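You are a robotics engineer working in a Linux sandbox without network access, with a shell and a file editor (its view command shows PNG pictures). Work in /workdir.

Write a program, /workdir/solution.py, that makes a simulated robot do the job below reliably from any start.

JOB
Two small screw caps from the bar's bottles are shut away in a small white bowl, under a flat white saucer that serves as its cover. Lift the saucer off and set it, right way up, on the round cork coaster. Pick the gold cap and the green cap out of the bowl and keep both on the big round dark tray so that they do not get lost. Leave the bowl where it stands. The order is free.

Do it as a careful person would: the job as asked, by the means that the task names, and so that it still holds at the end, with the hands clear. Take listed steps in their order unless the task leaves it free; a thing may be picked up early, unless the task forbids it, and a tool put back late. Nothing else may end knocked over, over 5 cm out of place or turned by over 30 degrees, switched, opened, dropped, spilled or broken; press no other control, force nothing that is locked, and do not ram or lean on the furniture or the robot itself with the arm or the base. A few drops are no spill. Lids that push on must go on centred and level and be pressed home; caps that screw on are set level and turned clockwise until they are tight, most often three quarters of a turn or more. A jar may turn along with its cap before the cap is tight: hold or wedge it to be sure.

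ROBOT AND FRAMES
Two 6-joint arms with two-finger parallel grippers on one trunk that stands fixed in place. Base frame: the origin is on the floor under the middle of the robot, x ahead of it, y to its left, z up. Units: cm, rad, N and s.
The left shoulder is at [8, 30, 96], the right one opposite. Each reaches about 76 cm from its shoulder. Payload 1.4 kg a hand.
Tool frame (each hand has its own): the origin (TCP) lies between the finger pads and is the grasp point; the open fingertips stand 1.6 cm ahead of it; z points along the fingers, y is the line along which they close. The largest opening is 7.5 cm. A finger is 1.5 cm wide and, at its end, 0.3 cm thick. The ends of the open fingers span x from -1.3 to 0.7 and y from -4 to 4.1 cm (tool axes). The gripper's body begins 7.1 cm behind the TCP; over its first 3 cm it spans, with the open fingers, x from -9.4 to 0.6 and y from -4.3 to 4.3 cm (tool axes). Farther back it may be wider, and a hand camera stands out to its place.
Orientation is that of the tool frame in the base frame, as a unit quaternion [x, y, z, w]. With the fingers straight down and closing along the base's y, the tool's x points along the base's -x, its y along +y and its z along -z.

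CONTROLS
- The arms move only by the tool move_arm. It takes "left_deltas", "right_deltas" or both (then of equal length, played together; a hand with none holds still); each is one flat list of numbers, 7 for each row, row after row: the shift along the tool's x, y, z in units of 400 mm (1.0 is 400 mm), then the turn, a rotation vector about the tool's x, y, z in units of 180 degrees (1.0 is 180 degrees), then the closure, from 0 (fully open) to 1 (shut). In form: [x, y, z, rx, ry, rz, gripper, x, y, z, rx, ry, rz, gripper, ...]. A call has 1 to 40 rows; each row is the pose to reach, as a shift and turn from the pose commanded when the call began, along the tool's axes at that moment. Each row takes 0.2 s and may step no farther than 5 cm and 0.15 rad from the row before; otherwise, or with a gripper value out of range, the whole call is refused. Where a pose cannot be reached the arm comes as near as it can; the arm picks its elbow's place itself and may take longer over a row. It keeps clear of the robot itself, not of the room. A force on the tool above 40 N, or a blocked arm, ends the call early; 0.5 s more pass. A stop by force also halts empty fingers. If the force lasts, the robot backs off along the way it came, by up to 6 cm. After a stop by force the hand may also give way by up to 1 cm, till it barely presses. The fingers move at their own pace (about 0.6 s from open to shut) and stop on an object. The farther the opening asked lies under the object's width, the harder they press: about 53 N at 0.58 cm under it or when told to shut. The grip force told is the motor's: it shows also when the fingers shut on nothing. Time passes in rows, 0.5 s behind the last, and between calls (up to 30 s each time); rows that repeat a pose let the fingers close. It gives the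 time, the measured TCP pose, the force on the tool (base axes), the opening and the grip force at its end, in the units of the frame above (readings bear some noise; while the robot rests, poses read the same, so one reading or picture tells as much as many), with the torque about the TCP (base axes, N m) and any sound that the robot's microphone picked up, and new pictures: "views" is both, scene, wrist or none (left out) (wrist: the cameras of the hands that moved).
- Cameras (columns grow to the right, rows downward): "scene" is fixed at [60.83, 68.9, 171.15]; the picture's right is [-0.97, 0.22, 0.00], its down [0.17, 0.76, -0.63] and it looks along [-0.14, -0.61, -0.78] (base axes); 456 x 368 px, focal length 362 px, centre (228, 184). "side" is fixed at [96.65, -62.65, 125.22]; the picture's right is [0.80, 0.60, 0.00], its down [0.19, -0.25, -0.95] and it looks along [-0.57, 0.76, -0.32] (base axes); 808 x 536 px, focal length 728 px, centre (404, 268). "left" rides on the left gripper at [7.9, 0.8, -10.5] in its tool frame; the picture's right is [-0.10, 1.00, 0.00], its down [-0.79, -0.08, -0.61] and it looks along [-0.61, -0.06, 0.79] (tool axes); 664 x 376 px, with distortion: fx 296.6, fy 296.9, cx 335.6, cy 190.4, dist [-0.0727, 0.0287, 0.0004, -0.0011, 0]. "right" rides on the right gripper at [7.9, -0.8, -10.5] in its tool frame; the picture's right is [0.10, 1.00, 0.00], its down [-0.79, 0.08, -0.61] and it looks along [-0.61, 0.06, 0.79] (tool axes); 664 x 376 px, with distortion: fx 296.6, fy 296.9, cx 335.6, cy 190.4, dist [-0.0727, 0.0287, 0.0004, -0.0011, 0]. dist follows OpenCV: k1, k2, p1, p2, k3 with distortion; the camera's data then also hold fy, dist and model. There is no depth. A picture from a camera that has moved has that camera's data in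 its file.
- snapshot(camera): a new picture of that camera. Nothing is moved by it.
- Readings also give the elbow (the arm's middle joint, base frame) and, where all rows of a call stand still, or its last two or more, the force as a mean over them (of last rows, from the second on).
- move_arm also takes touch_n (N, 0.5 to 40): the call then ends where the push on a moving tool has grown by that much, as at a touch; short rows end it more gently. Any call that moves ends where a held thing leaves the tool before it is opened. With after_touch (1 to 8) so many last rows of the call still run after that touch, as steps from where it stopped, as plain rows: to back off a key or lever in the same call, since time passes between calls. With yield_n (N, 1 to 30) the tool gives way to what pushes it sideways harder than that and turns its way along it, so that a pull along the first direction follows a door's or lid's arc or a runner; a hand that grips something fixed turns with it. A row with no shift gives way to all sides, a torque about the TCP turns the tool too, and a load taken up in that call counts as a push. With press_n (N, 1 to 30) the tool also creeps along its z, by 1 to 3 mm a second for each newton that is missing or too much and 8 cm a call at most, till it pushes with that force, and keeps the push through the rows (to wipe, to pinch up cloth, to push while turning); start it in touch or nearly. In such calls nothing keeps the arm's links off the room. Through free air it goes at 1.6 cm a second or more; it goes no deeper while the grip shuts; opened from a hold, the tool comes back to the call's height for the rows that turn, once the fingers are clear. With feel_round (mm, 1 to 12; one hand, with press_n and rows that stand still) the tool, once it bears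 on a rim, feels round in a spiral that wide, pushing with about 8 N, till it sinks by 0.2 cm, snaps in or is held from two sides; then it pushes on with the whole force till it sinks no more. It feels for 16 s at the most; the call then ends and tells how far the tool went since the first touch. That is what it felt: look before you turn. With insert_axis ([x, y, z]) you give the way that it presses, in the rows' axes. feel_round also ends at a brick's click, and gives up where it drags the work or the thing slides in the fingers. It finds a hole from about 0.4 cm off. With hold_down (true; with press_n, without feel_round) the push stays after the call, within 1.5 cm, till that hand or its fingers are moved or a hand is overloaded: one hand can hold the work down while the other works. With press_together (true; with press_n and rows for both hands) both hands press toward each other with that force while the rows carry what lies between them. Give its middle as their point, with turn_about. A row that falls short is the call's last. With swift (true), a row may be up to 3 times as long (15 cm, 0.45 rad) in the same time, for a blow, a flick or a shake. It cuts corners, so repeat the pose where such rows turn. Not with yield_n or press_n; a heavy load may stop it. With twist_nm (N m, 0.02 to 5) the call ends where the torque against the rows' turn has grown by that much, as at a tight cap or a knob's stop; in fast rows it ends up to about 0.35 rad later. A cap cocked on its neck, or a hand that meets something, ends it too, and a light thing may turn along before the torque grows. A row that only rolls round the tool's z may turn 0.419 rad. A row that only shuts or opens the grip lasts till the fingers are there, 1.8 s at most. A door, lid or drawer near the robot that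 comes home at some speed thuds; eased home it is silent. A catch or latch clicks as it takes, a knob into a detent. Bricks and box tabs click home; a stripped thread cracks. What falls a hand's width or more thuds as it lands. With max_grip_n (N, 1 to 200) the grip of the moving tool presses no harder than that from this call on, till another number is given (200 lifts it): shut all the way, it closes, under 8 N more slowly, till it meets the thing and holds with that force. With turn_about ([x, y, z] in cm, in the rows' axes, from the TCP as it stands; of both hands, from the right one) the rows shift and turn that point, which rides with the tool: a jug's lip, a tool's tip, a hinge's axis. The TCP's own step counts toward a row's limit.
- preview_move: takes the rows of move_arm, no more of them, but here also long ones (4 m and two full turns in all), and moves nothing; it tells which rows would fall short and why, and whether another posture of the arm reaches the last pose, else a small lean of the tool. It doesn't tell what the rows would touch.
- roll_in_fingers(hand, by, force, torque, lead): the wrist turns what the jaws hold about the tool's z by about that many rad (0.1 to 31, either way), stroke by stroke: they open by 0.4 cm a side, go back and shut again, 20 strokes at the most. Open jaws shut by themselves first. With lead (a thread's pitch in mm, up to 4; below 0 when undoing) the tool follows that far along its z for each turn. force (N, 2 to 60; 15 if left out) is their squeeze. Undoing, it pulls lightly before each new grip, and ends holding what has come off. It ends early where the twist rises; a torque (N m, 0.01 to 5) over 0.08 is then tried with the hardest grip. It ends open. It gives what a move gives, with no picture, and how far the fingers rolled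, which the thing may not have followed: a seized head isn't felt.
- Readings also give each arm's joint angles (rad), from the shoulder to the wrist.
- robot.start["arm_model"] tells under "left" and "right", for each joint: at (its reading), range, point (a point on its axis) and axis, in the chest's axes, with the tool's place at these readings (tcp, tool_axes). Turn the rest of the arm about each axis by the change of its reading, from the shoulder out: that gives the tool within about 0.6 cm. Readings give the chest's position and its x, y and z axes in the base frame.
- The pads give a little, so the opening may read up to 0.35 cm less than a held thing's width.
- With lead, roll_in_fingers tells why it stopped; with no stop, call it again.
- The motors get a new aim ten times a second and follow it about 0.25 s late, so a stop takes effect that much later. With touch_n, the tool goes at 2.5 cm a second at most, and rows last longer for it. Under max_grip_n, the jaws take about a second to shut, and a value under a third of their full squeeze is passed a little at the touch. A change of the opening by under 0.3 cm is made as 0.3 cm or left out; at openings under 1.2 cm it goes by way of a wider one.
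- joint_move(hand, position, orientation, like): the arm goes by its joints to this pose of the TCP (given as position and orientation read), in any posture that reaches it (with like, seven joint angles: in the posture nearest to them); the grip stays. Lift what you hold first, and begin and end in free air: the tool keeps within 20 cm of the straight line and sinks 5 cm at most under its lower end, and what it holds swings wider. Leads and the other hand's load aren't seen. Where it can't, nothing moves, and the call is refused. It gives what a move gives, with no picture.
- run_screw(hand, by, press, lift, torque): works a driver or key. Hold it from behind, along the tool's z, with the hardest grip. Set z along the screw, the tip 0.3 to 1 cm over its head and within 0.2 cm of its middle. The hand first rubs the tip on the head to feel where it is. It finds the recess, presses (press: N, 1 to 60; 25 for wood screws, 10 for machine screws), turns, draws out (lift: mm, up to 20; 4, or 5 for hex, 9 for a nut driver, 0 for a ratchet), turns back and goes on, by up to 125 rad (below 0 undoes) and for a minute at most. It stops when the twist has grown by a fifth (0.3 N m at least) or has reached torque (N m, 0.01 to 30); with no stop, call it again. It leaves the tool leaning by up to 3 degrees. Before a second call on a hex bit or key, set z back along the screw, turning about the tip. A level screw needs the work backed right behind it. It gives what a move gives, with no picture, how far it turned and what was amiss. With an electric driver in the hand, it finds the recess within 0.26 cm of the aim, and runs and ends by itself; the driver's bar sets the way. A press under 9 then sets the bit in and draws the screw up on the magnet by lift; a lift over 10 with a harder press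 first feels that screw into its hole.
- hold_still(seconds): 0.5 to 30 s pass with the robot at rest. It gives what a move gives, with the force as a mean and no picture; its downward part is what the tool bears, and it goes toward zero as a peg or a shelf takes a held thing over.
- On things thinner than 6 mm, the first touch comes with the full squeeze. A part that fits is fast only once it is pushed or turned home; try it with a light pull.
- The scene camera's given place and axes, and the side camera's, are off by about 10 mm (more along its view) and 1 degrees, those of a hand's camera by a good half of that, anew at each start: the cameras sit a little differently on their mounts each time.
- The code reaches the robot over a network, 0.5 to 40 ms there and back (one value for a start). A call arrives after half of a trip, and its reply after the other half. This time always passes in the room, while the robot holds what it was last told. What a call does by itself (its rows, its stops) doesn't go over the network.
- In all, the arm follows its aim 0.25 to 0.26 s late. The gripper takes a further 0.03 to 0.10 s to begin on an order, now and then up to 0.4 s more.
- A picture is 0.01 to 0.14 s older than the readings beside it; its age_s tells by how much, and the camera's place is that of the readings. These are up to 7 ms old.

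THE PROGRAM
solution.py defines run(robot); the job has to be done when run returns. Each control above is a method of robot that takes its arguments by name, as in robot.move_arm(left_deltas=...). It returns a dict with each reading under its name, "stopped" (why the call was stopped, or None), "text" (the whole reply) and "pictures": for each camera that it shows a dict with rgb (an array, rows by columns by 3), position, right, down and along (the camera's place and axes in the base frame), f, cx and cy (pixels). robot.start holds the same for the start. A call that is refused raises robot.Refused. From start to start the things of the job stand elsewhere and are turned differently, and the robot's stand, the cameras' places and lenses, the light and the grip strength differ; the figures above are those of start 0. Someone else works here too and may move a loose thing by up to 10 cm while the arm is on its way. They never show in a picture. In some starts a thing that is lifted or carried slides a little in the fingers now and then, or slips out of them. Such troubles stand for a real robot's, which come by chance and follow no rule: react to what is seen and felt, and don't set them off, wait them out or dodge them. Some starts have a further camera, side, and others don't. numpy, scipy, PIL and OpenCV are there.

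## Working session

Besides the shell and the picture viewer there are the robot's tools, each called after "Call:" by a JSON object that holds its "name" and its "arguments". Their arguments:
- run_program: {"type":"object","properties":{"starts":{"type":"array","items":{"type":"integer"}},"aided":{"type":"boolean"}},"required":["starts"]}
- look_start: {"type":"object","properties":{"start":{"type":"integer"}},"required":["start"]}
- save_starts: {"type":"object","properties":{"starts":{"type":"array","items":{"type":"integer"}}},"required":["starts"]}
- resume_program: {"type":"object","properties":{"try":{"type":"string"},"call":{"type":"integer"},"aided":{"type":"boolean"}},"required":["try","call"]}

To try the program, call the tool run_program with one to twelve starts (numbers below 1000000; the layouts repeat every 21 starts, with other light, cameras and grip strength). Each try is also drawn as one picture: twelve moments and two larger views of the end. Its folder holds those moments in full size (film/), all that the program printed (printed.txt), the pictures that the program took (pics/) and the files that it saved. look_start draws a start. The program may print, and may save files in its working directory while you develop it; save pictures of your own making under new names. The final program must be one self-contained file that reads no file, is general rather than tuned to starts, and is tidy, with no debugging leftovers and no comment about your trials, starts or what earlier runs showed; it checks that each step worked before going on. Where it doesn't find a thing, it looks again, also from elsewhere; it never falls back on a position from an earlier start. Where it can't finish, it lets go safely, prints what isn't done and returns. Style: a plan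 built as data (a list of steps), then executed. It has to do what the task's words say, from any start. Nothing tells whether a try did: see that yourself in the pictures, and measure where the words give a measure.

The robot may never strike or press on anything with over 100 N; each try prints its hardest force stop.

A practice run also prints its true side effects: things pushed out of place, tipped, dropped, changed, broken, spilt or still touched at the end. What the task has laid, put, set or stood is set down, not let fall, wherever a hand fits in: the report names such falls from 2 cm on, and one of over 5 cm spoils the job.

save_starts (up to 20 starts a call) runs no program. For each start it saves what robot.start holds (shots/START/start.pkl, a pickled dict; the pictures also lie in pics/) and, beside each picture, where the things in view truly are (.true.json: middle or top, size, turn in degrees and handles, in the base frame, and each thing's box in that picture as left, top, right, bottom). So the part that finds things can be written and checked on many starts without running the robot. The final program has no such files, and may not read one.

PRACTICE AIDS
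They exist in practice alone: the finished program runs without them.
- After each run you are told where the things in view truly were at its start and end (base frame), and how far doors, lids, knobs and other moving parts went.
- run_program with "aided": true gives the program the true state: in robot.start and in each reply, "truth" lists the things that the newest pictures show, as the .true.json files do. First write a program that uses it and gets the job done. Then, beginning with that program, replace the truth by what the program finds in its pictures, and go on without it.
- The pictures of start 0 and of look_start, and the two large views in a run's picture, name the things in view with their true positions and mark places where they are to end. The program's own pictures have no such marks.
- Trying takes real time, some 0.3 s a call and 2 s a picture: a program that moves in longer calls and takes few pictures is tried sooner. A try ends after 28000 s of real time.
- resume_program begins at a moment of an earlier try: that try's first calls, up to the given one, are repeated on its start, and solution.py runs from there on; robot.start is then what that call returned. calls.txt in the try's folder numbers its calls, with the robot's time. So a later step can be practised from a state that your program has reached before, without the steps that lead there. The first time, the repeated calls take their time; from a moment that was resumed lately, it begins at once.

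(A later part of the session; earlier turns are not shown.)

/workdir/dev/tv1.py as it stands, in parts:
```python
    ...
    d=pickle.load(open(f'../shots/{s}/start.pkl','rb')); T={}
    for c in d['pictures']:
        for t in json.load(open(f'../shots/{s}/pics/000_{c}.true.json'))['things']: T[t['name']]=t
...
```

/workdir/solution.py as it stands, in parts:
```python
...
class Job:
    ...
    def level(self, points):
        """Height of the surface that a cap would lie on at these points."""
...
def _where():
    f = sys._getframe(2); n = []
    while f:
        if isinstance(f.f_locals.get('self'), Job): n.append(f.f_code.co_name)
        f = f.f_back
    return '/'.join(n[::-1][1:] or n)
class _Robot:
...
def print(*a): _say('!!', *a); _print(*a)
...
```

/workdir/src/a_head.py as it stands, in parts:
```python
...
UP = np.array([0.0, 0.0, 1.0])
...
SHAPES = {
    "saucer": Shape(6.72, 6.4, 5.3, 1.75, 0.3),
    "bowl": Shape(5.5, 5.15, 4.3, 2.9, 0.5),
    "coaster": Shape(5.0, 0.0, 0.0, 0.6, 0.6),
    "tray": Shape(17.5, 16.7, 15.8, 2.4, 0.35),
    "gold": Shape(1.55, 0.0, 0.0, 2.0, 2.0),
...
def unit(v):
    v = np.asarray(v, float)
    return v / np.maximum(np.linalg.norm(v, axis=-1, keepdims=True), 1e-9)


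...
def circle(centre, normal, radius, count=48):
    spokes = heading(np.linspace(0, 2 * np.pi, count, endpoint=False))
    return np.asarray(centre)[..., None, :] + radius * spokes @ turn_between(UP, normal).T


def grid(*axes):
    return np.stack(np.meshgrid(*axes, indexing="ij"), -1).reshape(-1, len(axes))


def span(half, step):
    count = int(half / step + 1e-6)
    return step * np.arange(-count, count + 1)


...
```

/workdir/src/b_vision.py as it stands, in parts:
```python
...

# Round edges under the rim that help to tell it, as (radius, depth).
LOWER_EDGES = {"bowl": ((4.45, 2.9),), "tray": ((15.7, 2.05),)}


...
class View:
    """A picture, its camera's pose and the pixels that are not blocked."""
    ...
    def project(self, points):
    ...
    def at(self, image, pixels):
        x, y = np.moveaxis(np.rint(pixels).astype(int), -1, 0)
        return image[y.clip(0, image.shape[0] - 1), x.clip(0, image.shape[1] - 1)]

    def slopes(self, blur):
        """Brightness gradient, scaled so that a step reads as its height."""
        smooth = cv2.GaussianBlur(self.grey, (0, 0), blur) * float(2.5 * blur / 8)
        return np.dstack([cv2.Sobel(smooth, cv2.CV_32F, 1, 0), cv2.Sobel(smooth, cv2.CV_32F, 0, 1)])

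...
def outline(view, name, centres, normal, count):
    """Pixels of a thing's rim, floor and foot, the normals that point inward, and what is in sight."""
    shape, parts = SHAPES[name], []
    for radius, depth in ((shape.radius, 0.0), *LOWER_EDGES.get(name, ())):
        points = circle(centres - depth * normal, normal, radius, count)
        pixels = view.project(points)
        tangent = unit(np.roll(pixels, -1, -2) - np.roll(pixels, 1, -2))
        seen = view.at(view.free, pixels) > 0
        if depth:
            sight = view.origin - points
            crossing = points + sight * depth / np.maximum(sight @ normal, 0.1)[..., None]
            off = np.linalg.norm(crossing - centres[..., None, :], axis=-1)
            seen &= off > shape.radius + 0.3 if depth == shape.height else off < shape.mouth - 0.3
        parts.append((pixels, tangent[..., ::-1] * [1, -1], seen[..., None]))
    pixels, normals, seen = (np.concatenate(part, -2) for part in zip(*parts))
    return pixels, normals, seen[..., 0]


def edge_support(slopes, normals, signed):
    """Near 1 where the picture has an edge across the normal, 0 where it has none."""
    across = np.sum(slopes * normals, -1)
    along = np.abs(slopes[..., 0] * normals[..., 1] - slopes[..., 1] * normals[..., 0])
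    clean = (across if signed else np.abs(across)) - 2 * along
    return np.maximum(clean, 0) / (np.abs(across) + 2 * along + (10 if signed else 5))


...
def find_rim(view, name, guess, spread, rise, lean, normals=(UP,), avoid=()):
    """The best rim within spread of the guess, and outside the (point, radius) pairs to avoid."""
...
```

```bash
cd /workdir && sed -n '/check_saucer/,$p' runs/008_start6/trace.txt | cut -c1-200
```

```text
#31 t60 check_saucer/inspect/travel/cross r to [ 59.6 -33.7 103.9] tilt 34 m 5.0 err [-0.02  0.05  0.11] 0.3 sag [-5.  6. -4.] open 7.45 F 9
     sight saucer ±4 q 0.78 d [ 0.35 -0.49  0.31] lean [-0.2  0.8] true-err [-0.21 -0.72  0.31] tilt 0
     sight coaster ±13 q 0.08 d [5.74 0.25 0.05] lean [ 0.1 -0.3] true-err [5.38 0.33 0.05] tilt 0
#33 t65 seek_caps/inspect/travel/cross r to [58.  -8.2 99.4] tilt 36 m 1.7 err [0.09 0.08 0.2 ] 0.6 sag [-4.  5. -2.] open 7.45 F 2
     sight bowl ±4 q 0.54 d [-0.03  0.33  0.44] lean [-1.1  0.5] true-err [-0.04  0.27  0.49] tilt 0
       cal [62.84 -5.68] rise -0.56 lean [0.3 2.8 0. ]
     gold ±3.3 q 0.68 at [61.08 -5.48 91.5 ] axis [0. 0. 1.] true-err [0.08 0.52 0.  ]
     green ±3.3 q 0.54 at [65.06 -5.64 91.5 ] axis [0. 0. 1.] true-err [0.06 0.36 0.  ]
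#35 t68 pick_cap/travel/cross r to [59.6 -5.9 99.9] tilt 48 m 3.5 err [ 0.06  0.04 -0.09] 0.2 sag [-5.  7. -3.] open 7.45 F 10
     sight bowl ±3 q 0.58 d [-0.18  0.16  0.4 ] lean [-0.3 -0.4] true-err [-0.34  0.49  0.45] tilt 0
       cal [62.63 -5.56] rise -0.95 lean [0.1 3.2 0. ]
     green ±4.0 q 0.66 at [64.79 -5.6  91.5 ] axis [0. 0. 1.] true-err [-0.21  0.4   0.  ]
#37 t70 pick_cap r to [63.  -5.5 95.7] tilt 48 m 2.1 err [-0.05  0.11  0.12] 0.3 sag [-5.  8. -4.] open 4.75 F 10
     sight bowl ±1.5 q 0.54 d [ 0.13 -0.08 -0.11] lean [-0.1  0.2] true-err [-0.24  0.37 -0.06] tilt 0
       cal [62.76 -5.62] rise -0.84 lean [0.3 3.2 0. ]
     green ±1.5 q 0.68 at [64.84 -5.72 91.5 ] axis [0. 0. 1.] true-err [-0.16  0.28  0.  ]
#39 t72 pick_cap r to [63.8 -5.7 94. ] tilt 48 m 2.2 err [-0.16 -0.13 -0.39] 0.7 sag [-5.  4. -3.] open 4.75 F 3
#40 t74 pick_cap r to [64.4 -5.7 92.4] tilt 48 m 2.3 err [0.16 0.09 0.44] 0.6 sag [-5.  4. -3.] open 4.75 F 7
#41 t76 pick_cap r to [64.4 -5.7 92.4] tilt 48 m 2.3 err [ 0.13 -0.   -0.03] 0.3 sag [-5.  4. -3.] open 4.75 F 1
#43 t80 carry_cap r to [63.1 -5.7 95.6] tilt 48 m 2.2 err [-0.03 -0.   -0.29] 0.4 sag [-5.  3. -3.] open 3.0 F 3
#44 t86 carry_cap r to [46.7 16.6 95.9] tilt 48 m 3.7 err [ 0.09 -0.1   0.21] 0.3 sag [-6.  7. -7.] open 3.0 F 14
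     sight tray ±12 q 0.42 d [ 1.58  3.01 -0.  ] lean [ 0.2 -0.5] true-err [-0.08  1.73 -0.  ] tilt 0
#46 t88 carry_cap r to [49.7 16.6 95.9] tilt 48 m 1.8 err [0.06 0.03 0.18] 0.2 sag [-7. 11. -9.] open 3.0 F 10
     sight tray ±12 q 0.47 d [-0.33 -1.73  0.28] lean [0.3 0.1] true-err [-0.4   0.01  0.28] tilt 0
#48 t90 carry_cap r to [50.7 17.7 93. ] tilt 48 m 1.5 err [ 0.05 -0.13  0.08] 0.3 sag [-5.  7. -7.] open 3.0 F 9
#49 t92 carry_cap r to [50.7 17.7 92. ] tilt 48 m 1.8 err [0.13 0.26 0.3 ] 0.8 sag [-5.  7. -7.] open 3.0 F 6
#51 t97 carry_cap/release r to [49.8 16.8 96.4] tilt 49 m 1.8 err [-0.12 -0.03 -0.55] 0.9 sag [-5.  7. -7.] open 4.8 F 2
#52 t98 check_caps/travel/cross r to [49.  16.  98.4] tilt 48 m 1.7 err [ 0.03  0.09 -0.08] 0.3 sag [-4.  3. -2.] open 4.8 F 11
#53 t100 check_caps/travel/cross r to [ 43.7  10.2 100.9] tilt 36 m 2.1 err [ 0.05 -0.03 -0.51] 0.5 sag [-4. -2.  1.] open 7.5 F 5
     sight tray ±12 q 0.52 d [ 0.7   0.42 -0.11] lean [ 0.4 -0.2] true-err [ 0.29  0.43 -0.11] tilt 0
     green ±15 q 0.79 at [51.93 18.46 90.96] axis [0. 0. 1.] true-err [ 0.43  0.96 -0.44]
#55 t105 seek_caps/inspect/travel/cross r to [57.8 -7.8 99.4] tilt 36 m 1.9 err [ 0.06 -0.03  0.12] 0.3 sag [-3. -2.  2.] open 7.5 F 9
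     sight bowl ±4 q 0.56 d [ 0.05 -0.37 -0.25] lean [0.5 0.2] true-err [-0.19  0.   -0.2 ] tilt 0
       cal [62.86 -5.97] rise -0.64 lean [0.3 2.7 0. ]
     gold ±3.3 q 0.58 at [60.61 -5.95 91.5 ] axis [0. 0. 1.] true-err [-0.39  0.05  0.  ]
#57 t112 pick_cap/travel/park/cross r to [ 30.8 -46.9 106. ] tilt 20 m 2.7 err [ 0.02 -0.08  0.  ] 0.3 sag [-6.  0. -0.] open 7.5 F 2
#58 t120 pick_cap/travel/cross l to [56.1 -3.  99.9] tilt 50 m 3.6 err [-0.15  0.03  0.1 ] 0.2 sag [-0. -0. -1.] open 7.5 F 9
     sight bowl ±3 q 0.38 d [ 1.18 -0.89  1.47] lean [-4.   2.1] true-err [ 1.04 -0.86  1.52] tilt 0
       cal [63.63 -6.65] rise -0.79 lean [-0.5  4.5  0. ]
     gold ±4.0 q 0.70 at [61.5 -7.  91.5] axis [0. 0. 1.] true-err [ 0.5 -1.   0. ]
#60 t123 pick_cap l to [60.  -6.  95.7] tilt 50 m 2.3 err [-0.11  0.03  0.13] 0.2 sag [ 1. -0. -3.] open 4.8 F 11
     sight bowl ±1.5 q 0.29 d [ 0.08 -0.13  0.43] lean [-0.1 -0.4] true-err [ 0.71 -0.77  0.48] tilt 0
     gold ±1.5 q 0.00 at [61.5 -7.  90.5] axis [0. 0. 1.] true-err [ 0.5 -1.  -1. ]
!! While trying to put the other cap on the tray: the gold cap is not where it was
#62 t127 recover l to [ 56.7  -3.9 100. ] tilt 50 m 4.0 err [-0.13 -0.07 -0.34] 0.3 sag [ 1. -0. -3.] open 4.8 F 6
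#63 t135 seek_caps/inspect/travel/park/cross l to [ 30.8  46.9 106. ] tilt 20 m 3.0 err [ 0.13 -0.03 -0.14] 0.4 sag [-0. -1. -2.] open 7.5 F 4
#64 t141 seek_caps/inspect/travel/cross r to [58.4 -8.8 99.2] tilt 38 m 2.6 err [0.08 0.06 0.31] 0.4 sag [-9.  9. -6.] open 7.5 F 11
     sight bowl ±4 q 0.58 d [-0.87  1.   -0.01] lean [-0.1 -0. ] true-err [-0.25  0.36  0.04] tilt 0
       cal [62.75 -5.64] rise -0.63 lean [0.3 2.7 0. ]
     gold ±3.3 q 0.58 at [60.92 -5.47 91.5 ] axis [0. 0. 1.] true-err [-0.08  0.53  0.  ]
#66 t149 pick_cap/travel/park/cross r to [ 30.8 -46.9 106. ] tilt 20 m 2.8 err [ 0.04  0.03 -0.06] 0.3 sag [-9.  9. -5.] open 7.5 F 4
#67 t156 pick_cap/travel/cross l to [ 56.1  -2.9 100. ] tilt 46 m 3.3 err [-0.07 -0.02  0.3 ] 0.2 sag [ 1. -0. -3.] open 7.5 F 0
     sight bowl ±3 q 0.43 d [-0.   -0.74  0.33] lean [ 0.3 -1. ] true-err [-0.26 -0.38  0.38] tilt 0
       cal [62.78 -6.5 ] rise -1.21 lean [-1.1  3.7 -0. ]
     gold ±4.0 q 0.75 at [60.93 -6.64 91.5 ] axis [0. 0. 1.] true-err [-0.07 -0.64  0.  ]
#69 t159 pick_cap l to [59.4 -5.8 95.7] tilt 48 m 1.6 err [ 0.1  -0.08  0.25] 0.5 sag [ 1.  2. -2.] open 4.8 F 9
     sight bowl ±1.5 q 0.38 d [-0.02 -0.13  0.14] lean [0.1 0. ] true-err [-0.24 -0.63  0.19] tilt 0
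       cal [62.76 -6.63] rise -1.36 lean [-1.   3.6 -0. ]
     gold ±1.5 q 0.68 at [61.12 -6.79 91.5 ] axis [0. 0. 1.] true-err [ 0.12 -0.79  0.  ]
#71 t162 pick_cap l to [60.2 -6.3 94. ] tilt 48 m 1.3 err [ 0.05 -0.    0.13] 0.6 sag [ 4. -5.  4.] open 4.8 F 10
#72 t164 pick_cap l to [60.7 -6.6 92.4] tilt 48 m 1.2 err [ 0.04 -0.01  0.4 ] 0.6 sag [ 4. -5.  4.] open 4.8 F 5
#73 t165 pick_cap l to [60.7 -6.6 92.4] tilt 48 m 1.2 err [ 0.06 -0.04  0.38] 0.5 sag [ 4. -5.  4.] open 4.8 F 10
#74 t167 pick_cap l to [60.7 -6.6 92.4] tilt 48 m 1.2 err [ 0.39 -0.12  0.07] 1.3 sag [ 4. -5.  4.] open 4.8 F 9
#76 t171 carry_cap l to [59.4 -5.8 95.7] tilt 48 m 1.3 err [-0.11  0.15 -0.83] 1.1 sag [ 3. -8.  4.] open 3.0 F 3
#77 t177 carry_cap l to [54.3 25.8 96. ] tilt 48 m 11.8 err [-0.   -0.02 -0.02] 0.1 sag [ 3. -9.  4.] open 3.0 F 4
     sight tray ±12 q 0.52 d [ 0.73 -0.15 -0.3 ] lean [ 2.  -0.5] true-err [ 1.03  0.28 -0.3 ] tilt 0
#79 t180 carry_cap l to [55.8 25.6 93.1] tilt 48 m 11.8 err [-0.09 -0.01 -0.07] 0.3 sag [ 3. -8.  2.] open 3.0 F 4
#80 t181 carry_cap l to [55.8 25.6 92.1] tilt 48 m 11.8 err [0.08 0.   0.02] 0.2 sag [ 3. -8.  2.] open 3.0 F 2
#82 t186 carry_cap/release l to [54.1 25.8 95.8] tilt 48 m 11.8 err [0.09 0.07 0.15] 0.2 sag [ 3. -8.  2.] open 4.8 F 2
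#83 t188 check_caps/travel/cross l to [ 48.4  26.3 104.3] tilt 20 m 2.2 err [0.04 0.01 0.06] 0.4 sag [  4. -10.   5.] open 7.5 F 7
     sight tray ±12 q 0.43 d [-3.84  2.02  0.  ] lean [0.3 1. ] true-err [-2.81  2.3   0.  ] tilt 0
     gold ±15 q 0.60 at [55.41 25.56 90.93] axis [0. 0. 1.] true-err [-0.69  0.06 -0.47]
     green ±15 q 0.60 at [51.02 17.84 90.9 ] axis [0. 0. 1.] true-err [-0.48  0.34 -0.5 ]
#85 t193 park/cross l to [ 30.8  46.9 106. ] tilt 20 m 2.6 err [-0.09 -0.02  0.09] 0.3 sag [ 3. -8.  2.] open 7.5 F 4
```

```bash
cd /workdir && cat > dev/pics.py <<'EOF'
import sys,pickle,cv2,numpy as np
# pics.py RUN out ncol call...   (montage of the pictures of these calls; 'all' for each snapshot)
L=pickle.load(open(f'/workdir/runs/{sys.argv[1]}/log.pkl','rb')); ncol=int(sys.argv[3])
ids=[i for i,l in enumerate(L) if l[0]=='snap'] if sys.argv[4]=='all' else map(int,sys.argv[4:])
ims=[]
for i in ids:
    for c,p in L[i][3]['pictures'].items():
        im=np.ascontiguousarray(np.asarray(p['rgb'])[...,::-1]); s=min(664/im.shape[1],376/im.shape[0]); im=cv2.resize(im,None,fx=s,fy=s)
        t=np.zeros((376,664,3),np.uint8); t[:im.shape[0],:im.shape[1]]=im
        cv2.putText(t,f'{i} {c} {L[i][1][-30:]}',(5,20),0,.6,(0,255,255),2); ims.append(t)
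while len(ims)%ncol: ims.append(np.zeros_like(ims[0]))
M=np.vstack([np.hstack(ims[i:i+ncol]) for i in range(0,len(ims),ncol)])
s=min(1,1400/M.shape[1]); cv2.imwrite(sys.argv[2],cv2.resize(M,None,fx=s,fy=s,interpolation=cv2.INTER_AREA))
EOF
python3 dev/pics.py 008_start6 /tmp/a.png 2 59 61 68 70 45 84
```

```text
(no output)
```

View /tmp/a.png

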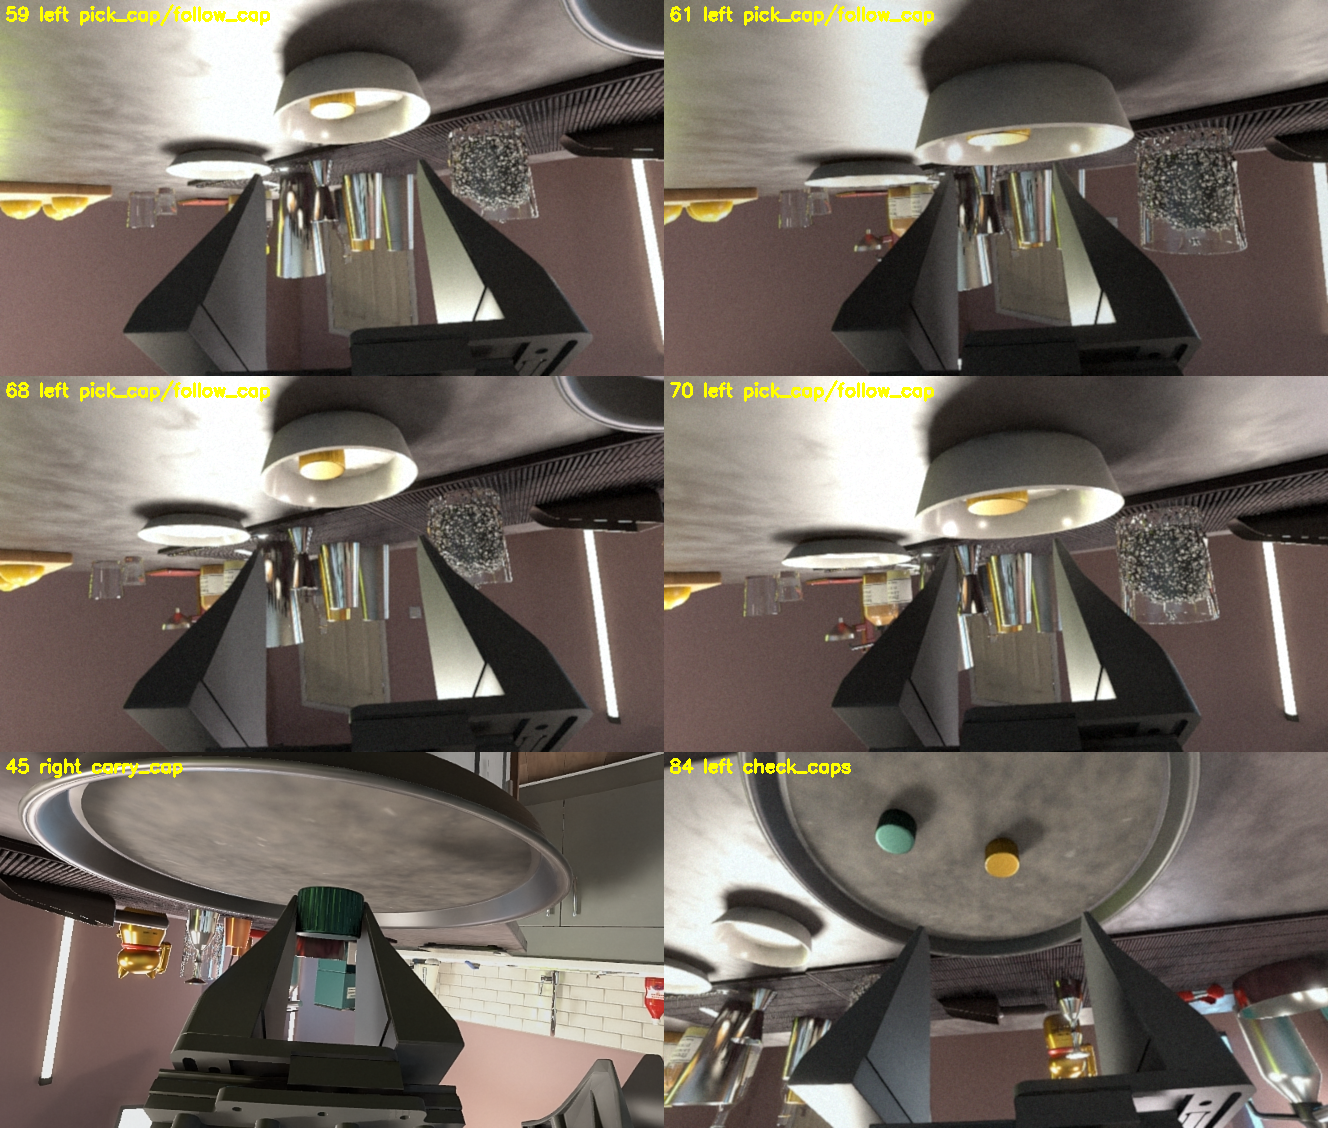

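```bash
cd /workdir && cp solution.py dev/sol_008.py && cat > dev/replay.py <<'EOF'
# replay.py SOLFILE RUN... : runs the solution against the logged replies, saves each vision call as a test case
import sys,pickle,importlib.util,os,numpy as np,copy,time
def load(path):
    sp=importlib.util.spec_from_file_location('sol',path); m=importlib.util.module_from_spec(sp); sp.loader.exec_module(m); return m
for run in sys.argv[2:]:
    S=load(sys.argv[1]); L=pickle.load(open(f'/workdir/runs/{run}/log.pkl','rb')); cases=[]
    class R:
        class Refused(Exception): pass
        start=L[0][3]; i=0
        def nxt(s,what):
            s.i+=1; assert L[s.i][0]==what,(s.i,what); return L[s.i][3]
        def move_arm(s,**k): return s.nxt('move')
        def snapshot(s,**k): return s.nxt('snap')
    r=R(); fr,fc=S._find_rim,S._find_cap
    def state(v): return dict(rgb=v.rgb.astype(np.uint8),origin=v.origin.copy(),axes=v.axes.copy(),pivot=v.pivot.copy(),focal=v.focal,middle=v.middle,lens=v.lens,free=v.free.copy(),white=v.white.copy())
    def a(v,name,*x,**k):
        st=state(v); o=fr(v,name,*x,**k); cases.append(dict(kind='rim',run=run,call=r.i,where=S._where(),view=st,name=name,args=x,kw=k,out=tuple(o),truth=copy.deepcopy(S._T))); return o
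    def b(v,name,g,sp,level,sl):
        st=state(v); o=fc(v,name,g,sp,level,sl); cases.append(dict(kind='cap',run=run,call=r.i,where=S._where(),view=st,name=name,args=(g,sp,sl),things={k:tuple(t) for k,t in level.__self__.things.items()},out=tuple(o),truth=copy.deepcopy(S._T))); return o
    S._find_rim,S._find_cap=a,b
    os.chdir('/tmp'); t=time.time(); S.run(S._Robot(r).r if 0 else r); os.chdir('/workdir')
    os.makedirs('/workdir/dev/cases',exist_ok=True); pickle.dump(cases,open(f'/workdir/dev/cases/{run}.pkl','wb')); print(run,len(cases),round(time.time()-t))
EOF
(python3 dev/replay.py /workdir/dev/sol_008.py 007_start2 008_start{0,1,4,6,7,8} > /tmp/r1.txt 2>&1 &  python3 dev/replay.py /workdir/dev/sol_008.py 008_start{9,10,11,12,13,14} > /tmp/r2.txt 2>&1; wait); cut -c1-100 /tmp/r1.txt /tmp/r2.txt; du -sh dev/cases runs; df -h /workdir | tail -1; grep -h "sight tray" runs/00[78]*/trace.txt | sed 's/.*q /q /' | awk '{print}' | cut -c1-120
```

```text
t 146.4 calls 67 ['!!MOVED spare coaster [53.1, -18.3, 90.3] [53.5, -18.3, 90.3] t 53.3']
007_start2 37 22
t 152.3 calls 70 ['!!MOVED spare coaster [53.5, -24.4, 90.3] [53.9, -24.5, 90.3] t 56.8']
008_start0 37 22
t 161.4 calls 68 ['!!MOVED spare coaster [48.1, -21.6, 90.3] [48.6, -21.8, 90.3] t 49.6']
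008_start1 37 21
t 140.5 calls 69 []
008_start4 37 21
While trying to put the other cap on the tray: the gold cap is not where it was
t 193.0 calls 85 ['!!MOVED spare coaster [67.3, -30.7, 90.3] [67.8, -31.0, 90.3] t 53.2']
008_start6 45 20
t 147.4 calls 73 ['!!MOVED spare coaster [49.4, -28.8, 90.3] [49.8, -29.0, 90.3] t 58.7', '!!MOVED b
008_start7 39 19
t 147.9 calls 73 ['!!MOVED spare coaster [50.5, -29.5, 90.3] [50.9, -29.7, 90.3] t 57.6']
008_start8 38 19
t 142.8 calls 70 ['!!MOVED spare coaster [46.4, -32.1, 90.3] [46.9, -32.1, 90.3] t 57.6']
008_start9 38 21
t 155.5 calls 68 ['!!MOVED spare coaster [53.5, -31.0, 90.3] [53.9, -31.1, 90.3] t 52.3']
008_start10 37 22
t 154.6 calls 75 ['!!MOVED spare coaster [55.6, -28.2, 90.3] [56.1, -28.3, 90.3] t 54.1']
008_start11 39 18
t 134.3 calls 67 []
008_start12 37 17
t 160.0 calls 73 ['!!MOVED spare coaster [61.5, -21.2, 90.3] [61.9, -21.4, 90.3] t 53.2']
008_start13 39 18
t 178.6 calls 76 ['!!MOVED spare coaster [46.9, -27.6, 90.3] [47.4, -27.5, 90.3] t 52.4']
008_start14 39 21
614M	dev/cases
649M	runs
/dev/vda        252G  2.9G   79G   4% /
q 0.51 d [ 0.2   0.4  -0.33] lean [0.7 0.7] true-err [ 0.43  0.88 -0.33] tilt 0
q 0.46 d [-0.35 -0.38 -0.14] lean [1.2 0.2] true-err [ 0.09  0.5  -0.14] tilt 0
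q 0.47 d [ 0.4   0.81 -0.41] lean [0.7 0.8] true-err [ 0.49  1.32 -0.41] tilt 0
q 0.53 d [-0.09 -0.39 -0.34] lean [1.2 0.3] true-err [ 0.4   0.92 -0.34] tilt 0
q 0.50 d [ 0.32  0.62 -0.08] lean [1.3 0.4] true-err [-0.34  0.64 -0.08] tilt 0
q 0.48 d [ 0.11  0.08 -0.55] lean [ 2.2 -0.9] true-err [-0.23  0.72 -0.55] tilt 0
q 0.56 d [ 1.4  -0.34 -0.05] lean [2.1 0.1] true-err [ 1.17  0.39 -0.05] tilt 0
q 0.45 d [-2.27  1.22 -0.69] lean [0.4 0.8] true-err [-1.1   1.61 -0.69] tilt 0
q 0.54 d [ 0.75  0.36 -0.27] lean [1.1 0.7] true-err [ 0.41  1.19 -0.27] tilt 0
q 0.46 d [-0.43 -0.02 -0.48] lean [1.3 0.1] true-err [-0.03  1.16 -0.48] tilt 0
q 0.49 d [ 0.33  0.75 -0.14] lean [0.6 1.2] true-err [ 0.3   1.91 -0.14] tilt 0
q 0.44 d [-2.42  0.05  0.2 ] lean [ 0.5 -0.7] true-err [-2.11  1.96  0.2 ] tilt 0
q 0.52 d [-0.68 -0.45 -0.19] lean [0.2 0.5] true-err [ 0.52  0.02 -0.19] tilt 0
q 0.48 d [-0.42 -1.27 -0.58] lean [-0.1 -1. ] true-err [ 0.1  -1.25 -0.58] tilt 0
q 0.50 d [0.57 0.82 0.07] lean [ 0.6 -0.3] true-err [ 0.67 -0.43  0.07] tilt 0
q 0.48 d [ 0.05 -0.24 -0.06] lean [ 0.2 -0.4] true-err [ 0.72 -0.67 -0.06] tilt 0
q 0.46 d [ 1.68 -0.16  0.15] lean [ 0.3 -0.3] true-err [ 0.67 -0.07  0.15] tilt 0
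q 0.49 d [ 0.48  0.6  -0.28] lean [-0.7  0.1] true-err [ 1.16  0.54 -0.28] tilt 0
q 0.52 d [ 0.1  -0.15 -0.09] lean [ 1.7 -0.2] true-err [ 1.25  0.38 -0.09] tilt 0
q 0.47 d [-2.94  2.54 -0.41] lean [0.5 0.4] true-err [-1.69  2.92 -0.41] tilt 0
q 0.52 d [ 1.66  0.68 -0.19] lean [ 0.5 -0.5] true-err [ 0.11  0.67 -0.19] tilt 0
q 0.52 d [ 0.17 -0.5   0.02] lean [ 0.3 -0.8] true-err [0.28 0.16 0.02] tilt 0
q 0.44 d [-1.12  0.1   0.52] lean [ 0.6 -0. ] true-err [-0.84  0.26  0.52] tilt 0
q 0.46 d [ 1.16  0.27 -0.15] lean [-0.6  0. ] true-err [ 0.23  0.33 -0.15] tilt 0
q 0.49 d [1.66 0.23 0.14] lean [0.9 0.5] true-err [1.68 0.33 0.14] tilt 0
q 0.53 d [-1.91 -1.09 -0.1 ] lean [-0.3 -0.5] true-err [-0.24 -0.77 -0.1 ] tilt 0
q 0.42 d [0.33 1.02 0.53] lean [0.8 0. ] true-err [0.1  0.25 0.53] tilt 0
q 0.46 d [ 0.25 -0.37  0.47] lean [0.4 0.1] true-err [ 0.35 -0.12  0.47] tilt 0
q 0.48 d [2.45 1.25 0.  ] lean [ 1.2 -0.6] true-err [0.32 1.   0.  ] tilt 0
q 0.51 d [ 2.61  0.2  -0.1 ] lean [3.3 0. ] true-err [ 2.93  1.2  -0.1 ] tilt 0
q 0.51 d [ 0.33 -0.58  0.03] lean [ 4.  -0.2] true-err [3.25 0.62 0.03] tilt 0
q 0.48 d [-3.1   0.27 -0.47] lean [ 1.9 -0.2] true-err [ 0.15  0.9  -0.47] tilt 0
q 0.52 d [ 0.81 -2.16 -0.62] lean [ 0.4 -1.6] true-err [ 0.96 -1.27 -0.62] tilt 0
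q 0.45 d [-3.16  2.9  -0.08] lean [0.2 0.7] true-err [-2.21  1.63 -0.08] tilt 0
q 0.48 d [ 1.   -0.78 -0.1 ] lean [-0.3 -0.8] true-err [ 0.3   0.95 -0.1 ] tilt 0
q 0.48 d [ 0.11 -0.16 -0.19] lean [-0.8 -0. ] true-err [ 0.41  0.78 -0.19] tilt 0
q 0.53 d [-0.92  0.45  0.1 ] lean [ 0.2 -0.1] true-err [-0.51  1.23  0.1 ] tilt 0
q 0.47 d [ 0.38 -0.38 -0.19] lean [ 0.7 -0.8] true-err [-0.13  0.86 -0.19] tilt 0
q 0.42 d [ 1.58  3.01 -0.  ] lean [ 0.2 -0.5] true-err [-0.08  1.73 -0.  ] tilt 0
q 0.47 d [-0.33 -1.73  0.28] lean [0.3 0.1] true-err [-0.4   0.01  0.28] tilt 0
q 0.52 d [ 0.7   0.42 -0.11] lean [ 0.4 -0.2] true-err [ 0.29  0.43 -0.11] tilt 0
q 0.52 d [ 0.73 -0.15 -0.3 ] lean [ 2.  -0.5] true-err [ 1.03  0.28 -0.3 ] tilt 0
q 0.43 d [-3.84  2.02  0.  ] lean [0.3 1. ] true-err [-2.81  2.3   0.  ] tilt 0
q 0.46 d [ 0.54 -0.01  0.15] lean [ 0.8 -0.7] true-err [ 1.14 -0.09  0.15] tilt 0
q 0.48 d [-0.32 -0.05 -0.18] lean [ 1.6 -0.5] true-err [ 0.73 -0.24 -0.18] tilt 0
q 0.46 d [0.38 0.21 0.26] lean [ 0.6 -0.7] true-err [ 1.1  -0.03  0.26] tilt 0
q 0.46 d [-0.32  0.07 -0.01] lean [0.1 0.2] true-err [ 0.78  0.04 -0.01] tilt 0
q 0.47 d [-0.67  2.11 -0.01] lean [-0.5  0.2] true-err [ 0.23  0.63 -0.01] tilt 0
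q 0.50 d [-0.07 -0.3  -0.02] lean [-0.1 -0.6] true-err [ 0.17  0.33 -0.02] tilt 0
q 0.51 d [ 0.43 -0.45  0.17] lean [ 0.3 -0.9] true-err [ 0.59 -0.12  0.17] tilt 0
q 0.48 d [-0.58  0.7   0.12] lean [ 0.2 -0.8] true-err [0.22 0.48 0.12] tilt 0
q 0.44 d [-0.16  2.26  0.16] lean [-0.6 -1.1] true-err [-0.32  1.93  0.16] tilt 0
q 0.45 d [-0.22  0.25  0.15] lean [-0.8  0.1] true-err [-0.55  2.19  0.15] tilt 0
q 0.41 d [-0.27  2.31 -0.02] lean [-1.6  0.9] true-err [-0.82  4.5  -0.02] tilt 0
q 0.40 d [ 0.12 -1.83  0.42] lean [-0.3  0.1] true-err [-0.7   2.66  0.42] tilt 0
```

```bash
cd /workdir && cat > dev/lib.py <<'EOF'
import sys,pickle,glob,numpy as np,cv2
exec(open('/workdir/src/a_head.py').read()+open('/workdir/src/b_vision.py').read())
np.set_printoptions(precision=2,suppress=True,linewidth=200)
NAMES={'saucer':'lemon slice dish','coaster':'spare coaster','tray':'round tray','bowl':'berry bowl'}
def mkview(s):
    v=View(dict(rgb=s['rgb'],f=s['focal'][0],fy=s['focal'][1],cx=s['middle'][0]+.5,cy=s['middle'][1]+.5,dist=s['lens']),(s['origin'],s['axes']),s['pivot'])
    v.free=s['free'].copy(); v.white=s['white'].copy(); return v
def cases(pat='*'):
    for f in sorted(glob.glob(f'/workdir/dev/cases/{pat}.pkl')):
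        yield from pickle.load(open(f,'rb'))
def true_rim(c):
    t=c['truth'].get(NAMES[c['name']]); return None if not t else np.array(t['centre'])+(SHAPES[c['name']].height-t['size'][2]/2)*UP
def montage(ims,ncol,out,W=1400):
    ims=list(ims)
    while len(ims)%ncol: ims.append(np.zeros_like(ims[0]))
    M=np.vstack([np.hstack(ims[i:i+ncol]) for i in range(0,len(ims),ncol)]); s=min(1,W/M.shape[1]); cv2.imwrite(out,cv2.resize(M,None,fx=s,fy=s,interpolation=cv2.INTER_AREA))
def dots(im,v,pts,col):
    for p in v.project(pts):
        if np.all(np.abs(p)<3000): cv2.circle(im,tuple(int(round(x)) for x in p),1,col,-1)
EOF
cat > dev/t1.py <<'EOF'
exec(open('/workdir/dev/lib.py').read())
ims=[]
for c in cases():
    if c['name']=='tray' and 'glance' not in c['where']:
        T=true_rim(c); e=c['out'][0]-T
        if np.linalg.norm(e[:2])>2.7:
            v=mkview(c['view']); im=np.ascontiguousarray(c['view']['rgb'][...,::-1])
            for ctr,ax,col in((T,UP,(0,255,0)),(c['out'][0],c['out'][1],(0,0,255))):
                dots(im,v,circle(ctr,ax,17.5,90),col); dots(im,v,circle(ctr-2.05*ax,ax,15.7,90),col)
            cv2.putText(im,f"{c['run']} {c['call']} {e}",(5,370),0,.6,(0,255,255),2); ims.append(im)
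montage(ims[:8],2,'/tmp/a.png')
EOF
python3 dev/t1.py
```

```text
(no output)
```

View /tmp/a.png

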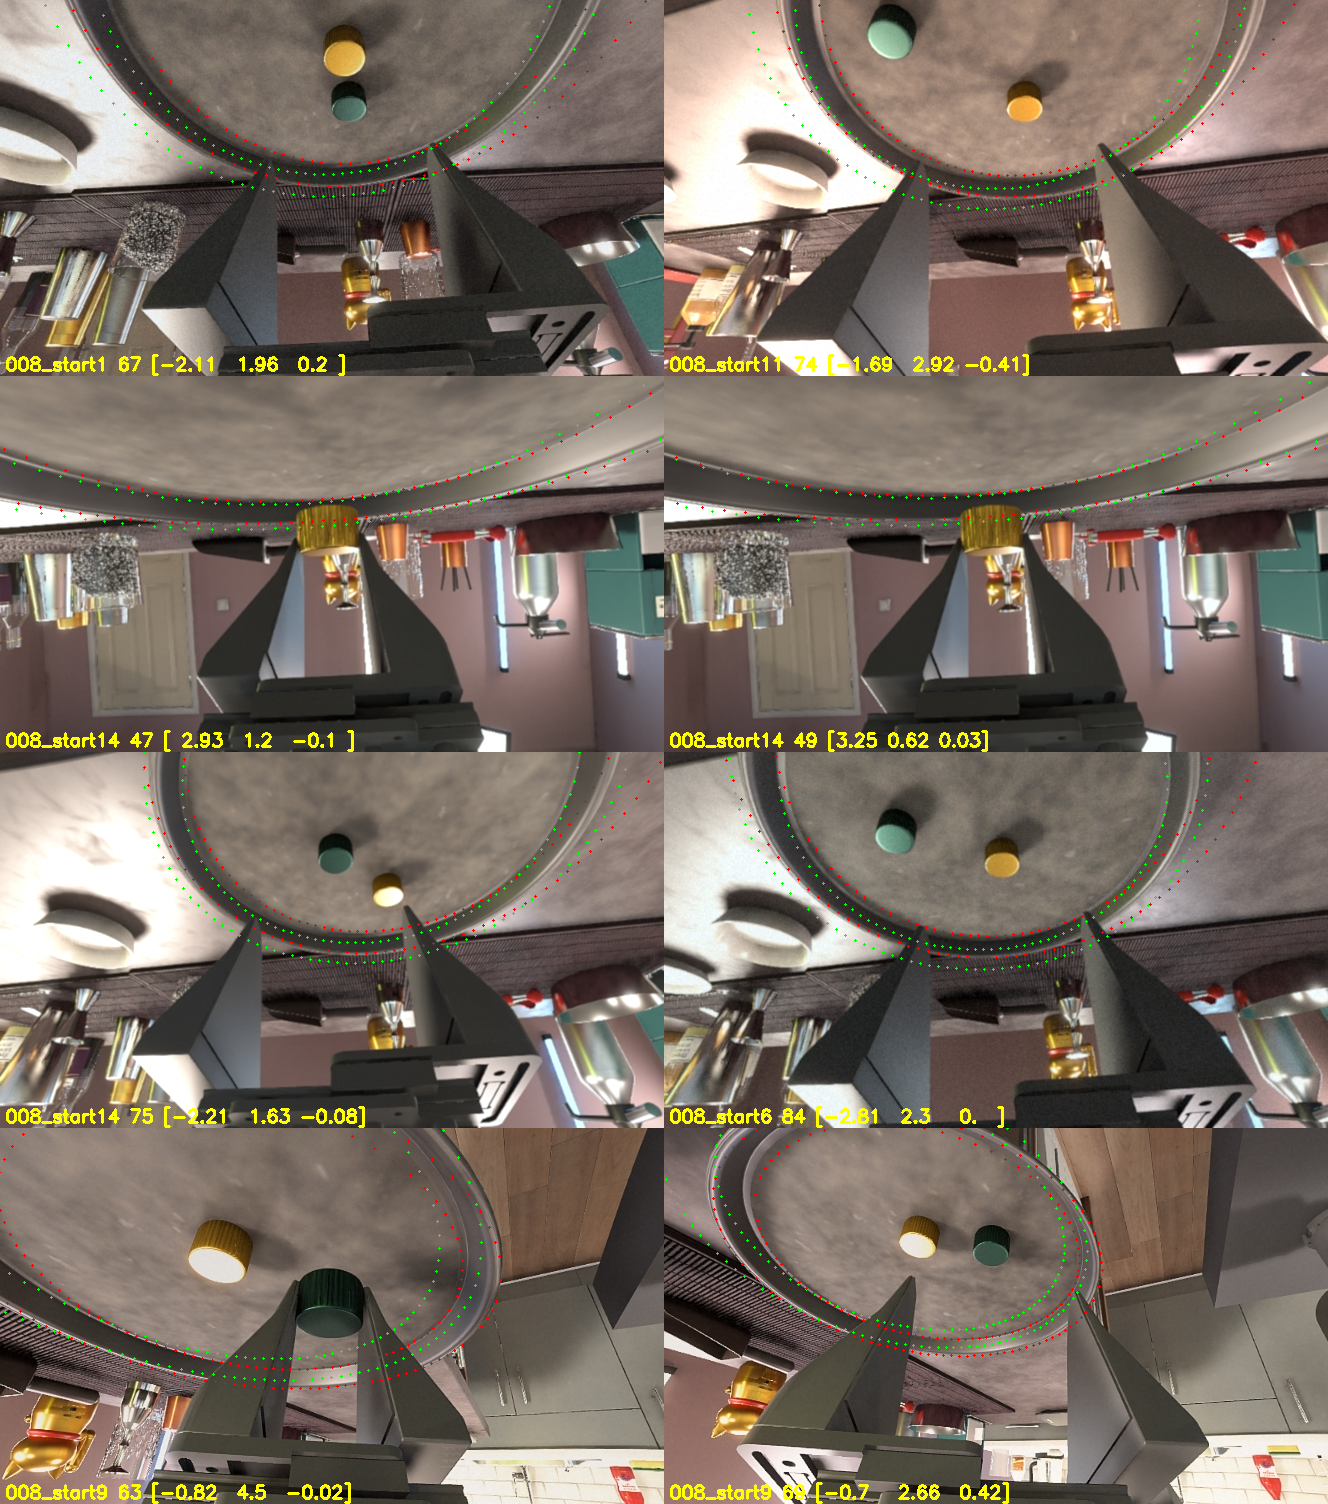

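```bash
cd /workdir && cat > dev/t2.py <<'EOF'
exec(open('/workdir/dev/lib.py').read())
C=[c for c in cases() if c['name']=='tray']
print(C[0]['truth']['round tray'])
rs=np.arange(14,18.6,.1); zs=np.arange(90,93.3,.15)
acc={'wrist':[], 'fixed':[]}
for c in C:
    v=mkview(c['view']); T=true_rim(c); sl=v.slopes(1.0); fixed='glance' in c['where']
    if fixed: continue
    M=np.zeros((len(zs),len(rs)))
    for i,z in enumerate(zs):
        for j,r in enumerate(rs):
            ctr=np.r_[T[:2],z]+grid(span(.6,.3),span(.6,.3),[0.])
            px=v.project(circle(ctr,UP,r,120)); t=unit(np.roll(px,-1,-2)-np.roll(px,1,-2)); seen=v.at(v.free,px)>0
            s=edge_support(v.at(sl,px),t[...,::-1]*[1,-1],False)
            M[i,j]=((s*seen).sum(-1)/np.maximum(seen.sum(-1),30)).max()
    acc['wrist'].append(M)
M=np.mean(acc['wrist'],0); im=cv2.applyColorMap(np.uint8(255*(M-M.min())/np.ptp(M)),cv2.COLORMAP_JET)[::-1]
im=cv2.resize(im,None,fx=20,fy=30,interpolation=cv2.INTER_NEAREST)
for j in range(0,len(rs),5): cv2.putText(im,f'{rs[j]:.1f}',(j*20,15),0,.45,(255,255,255),1)
for i in range(0,len(zs),2): cv2.putText(im,f'{zs[i]:.2f}',(0,(len(zs)-1-i)*30+20),0,.45,(255,255,255),1)
cv2.imwrite('/tmp/a.png',im); print(M.min(),M.max())
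EOF
python3 dev/t2.py
```

```text
{'name': 'round tray', 'centre': [45.5, 36.4, 91.2], 'size': [35.0, 35.0, 2.4], 'yaw': 95.0, 'tilt': 0, 'foot_top_z': [90.0, 92.4]}
0.18099456283122525 0.47452234003060434
```

View /tmp/a.png

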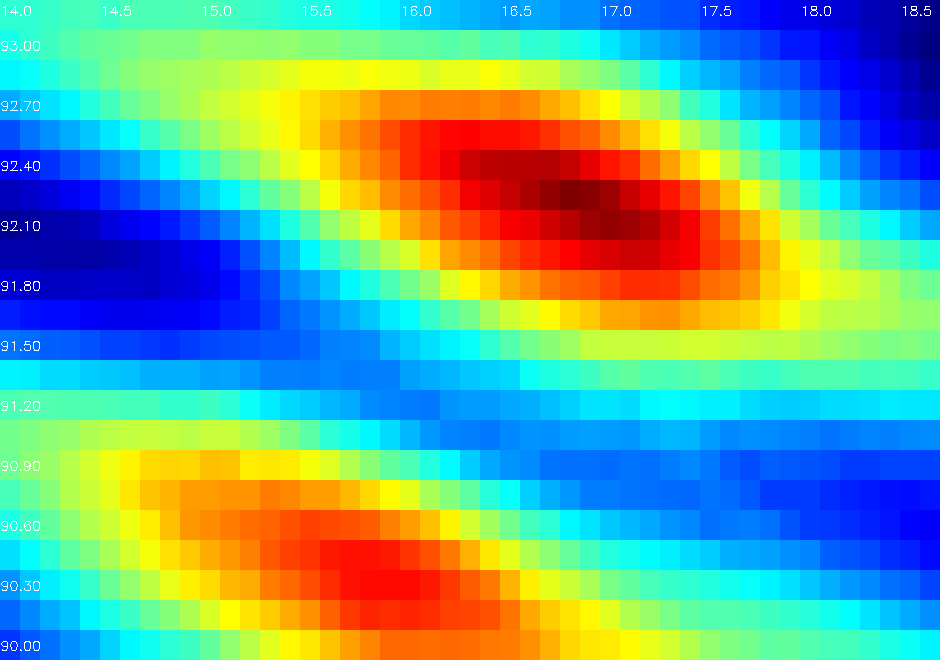

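```bash
cd /workdir && python3 - <<'EOF'
p='src/b_vision.py'; s=open(p).read()
s=s.replace("""# Round edges under the rim that help to tell it, as (radius, depth).
LOWER_EDGES = {"bowl": ((4.45, 2.9),), "tray": ((15.7, 2.05),)}
""","""# The round edges that a thing shows, as (radius, depth under its rim).
EDGES = {"saucer": [(6.72, 0.0)], "bowl": [(5.5, 0.0), (4.45, 2.9)],
         "coaster": [(5.0, 0.0)], "tray": [(16.85, 0.15), (15.8, 2.05)]}
""")
s=s.replace("for radius, depth in ((shape.radius, 0.0), *LOWER_EDGES.get(name, ())):","for radius, depth in EDGES[name]:")
s=s.replace("        if depth:\n","        if depth > 1:\n")
open(p,'w').write(s)
EOF
cat > dev/t3.py <<'EOF'
exec(open('/workdir/dev/lib.py').read())
C=[c for c in cases() if c['name']=='tray']
V=eval(sys.argv[1])
for rings in V:
    EDGES['tray']=rings; E={0:[],1:[]}; Q={0:[],1:[]}
    for c in C:
        fixed=int('glance' in c['where']); T=true_rim(c); a=list(c['args'])
        if fixed: a[0]=T; a[1]=8
        r=find_rim(mkview(c['view']),'tray',*a,**c['kw']); e=r.centre-T
        if fixed: s=r.centre-c['view']['origin']; e=r.centre+s*(T[2]-r.centre[2])/s[2]-T
        E[fixed].append(np.linalg.norm(e[:2])); Q[fixed].append(r.quality)
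    print(rings,*[f'| err med {np.median(E[k]):.2f} 90% {np.percentile(E[k],90):.2f} max {max(E[k]):.2f} q min {min(Q[k]):.2f} med {np.median(Q[k]):.2f}' for k in E],flush=True)
EOF
python3 dev/t3.py "[[(17.5,0),(15.7,2.05)],[(16.85,.15),(15.8,2.05)],[(16.6,.15),(15.8,2.05)]]" & python3 dev/t3.py "[[(17.1,.25),(15.8,2.05)],[(17.4,.35),(16.6,.25),(15.8,2.05)],[(17.3,.3),(15.8,2.05)]]"; wait
```

```text
[(17.1, 0.25), (15.8, 2.05)] | err med 0.61 90% 1.34 max 2.16 q min 0.44 med 0.57 | err med 1.27 90% 2.63 max 3.75 q min 0.43 med 0.55
[(17.5, 0), (15.7, 2.05)] | err med 1.01 90% 2.83 max 4.57 q min 0.40 med 0.48 | err med 1.31 90% 2.45 max 3.19 q min 0.41 med 0.52
[(16.85, 0.15), (15.8, 2.05)] | err med 0.72 90% 1.36 max 3.11 q min 0.43 med 0.59 | err med 1.27 90% 2.46 max 3.47 q min 0.43 med 0.54
[(17.4, 0.35), (16.6, 0.25), (15.8, 2.05)] | err med 0.76 90% 1.55 max 3.20 q min 0.41 med 0.54 | err med 1.49 90% 2.68 max 3.83 q min 0.38 med 0.47
[(16.6, 0.15), (15.8, 2.05)] | err med 0.69 90% 1.47 max 2.15 q min 0.42 med 0.60 | err med 1.13 90% 2.66 max 3.44 q min 0.41 med 0.52
[(17.3, 0.3), (15.8, 2.05)] | err med 0.75 90% 1.21 max 2.98 q min 0.45 med 0.57 | err med 1.31 90% 2.56 max 3.84 q min 0.44 med 0.54
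```

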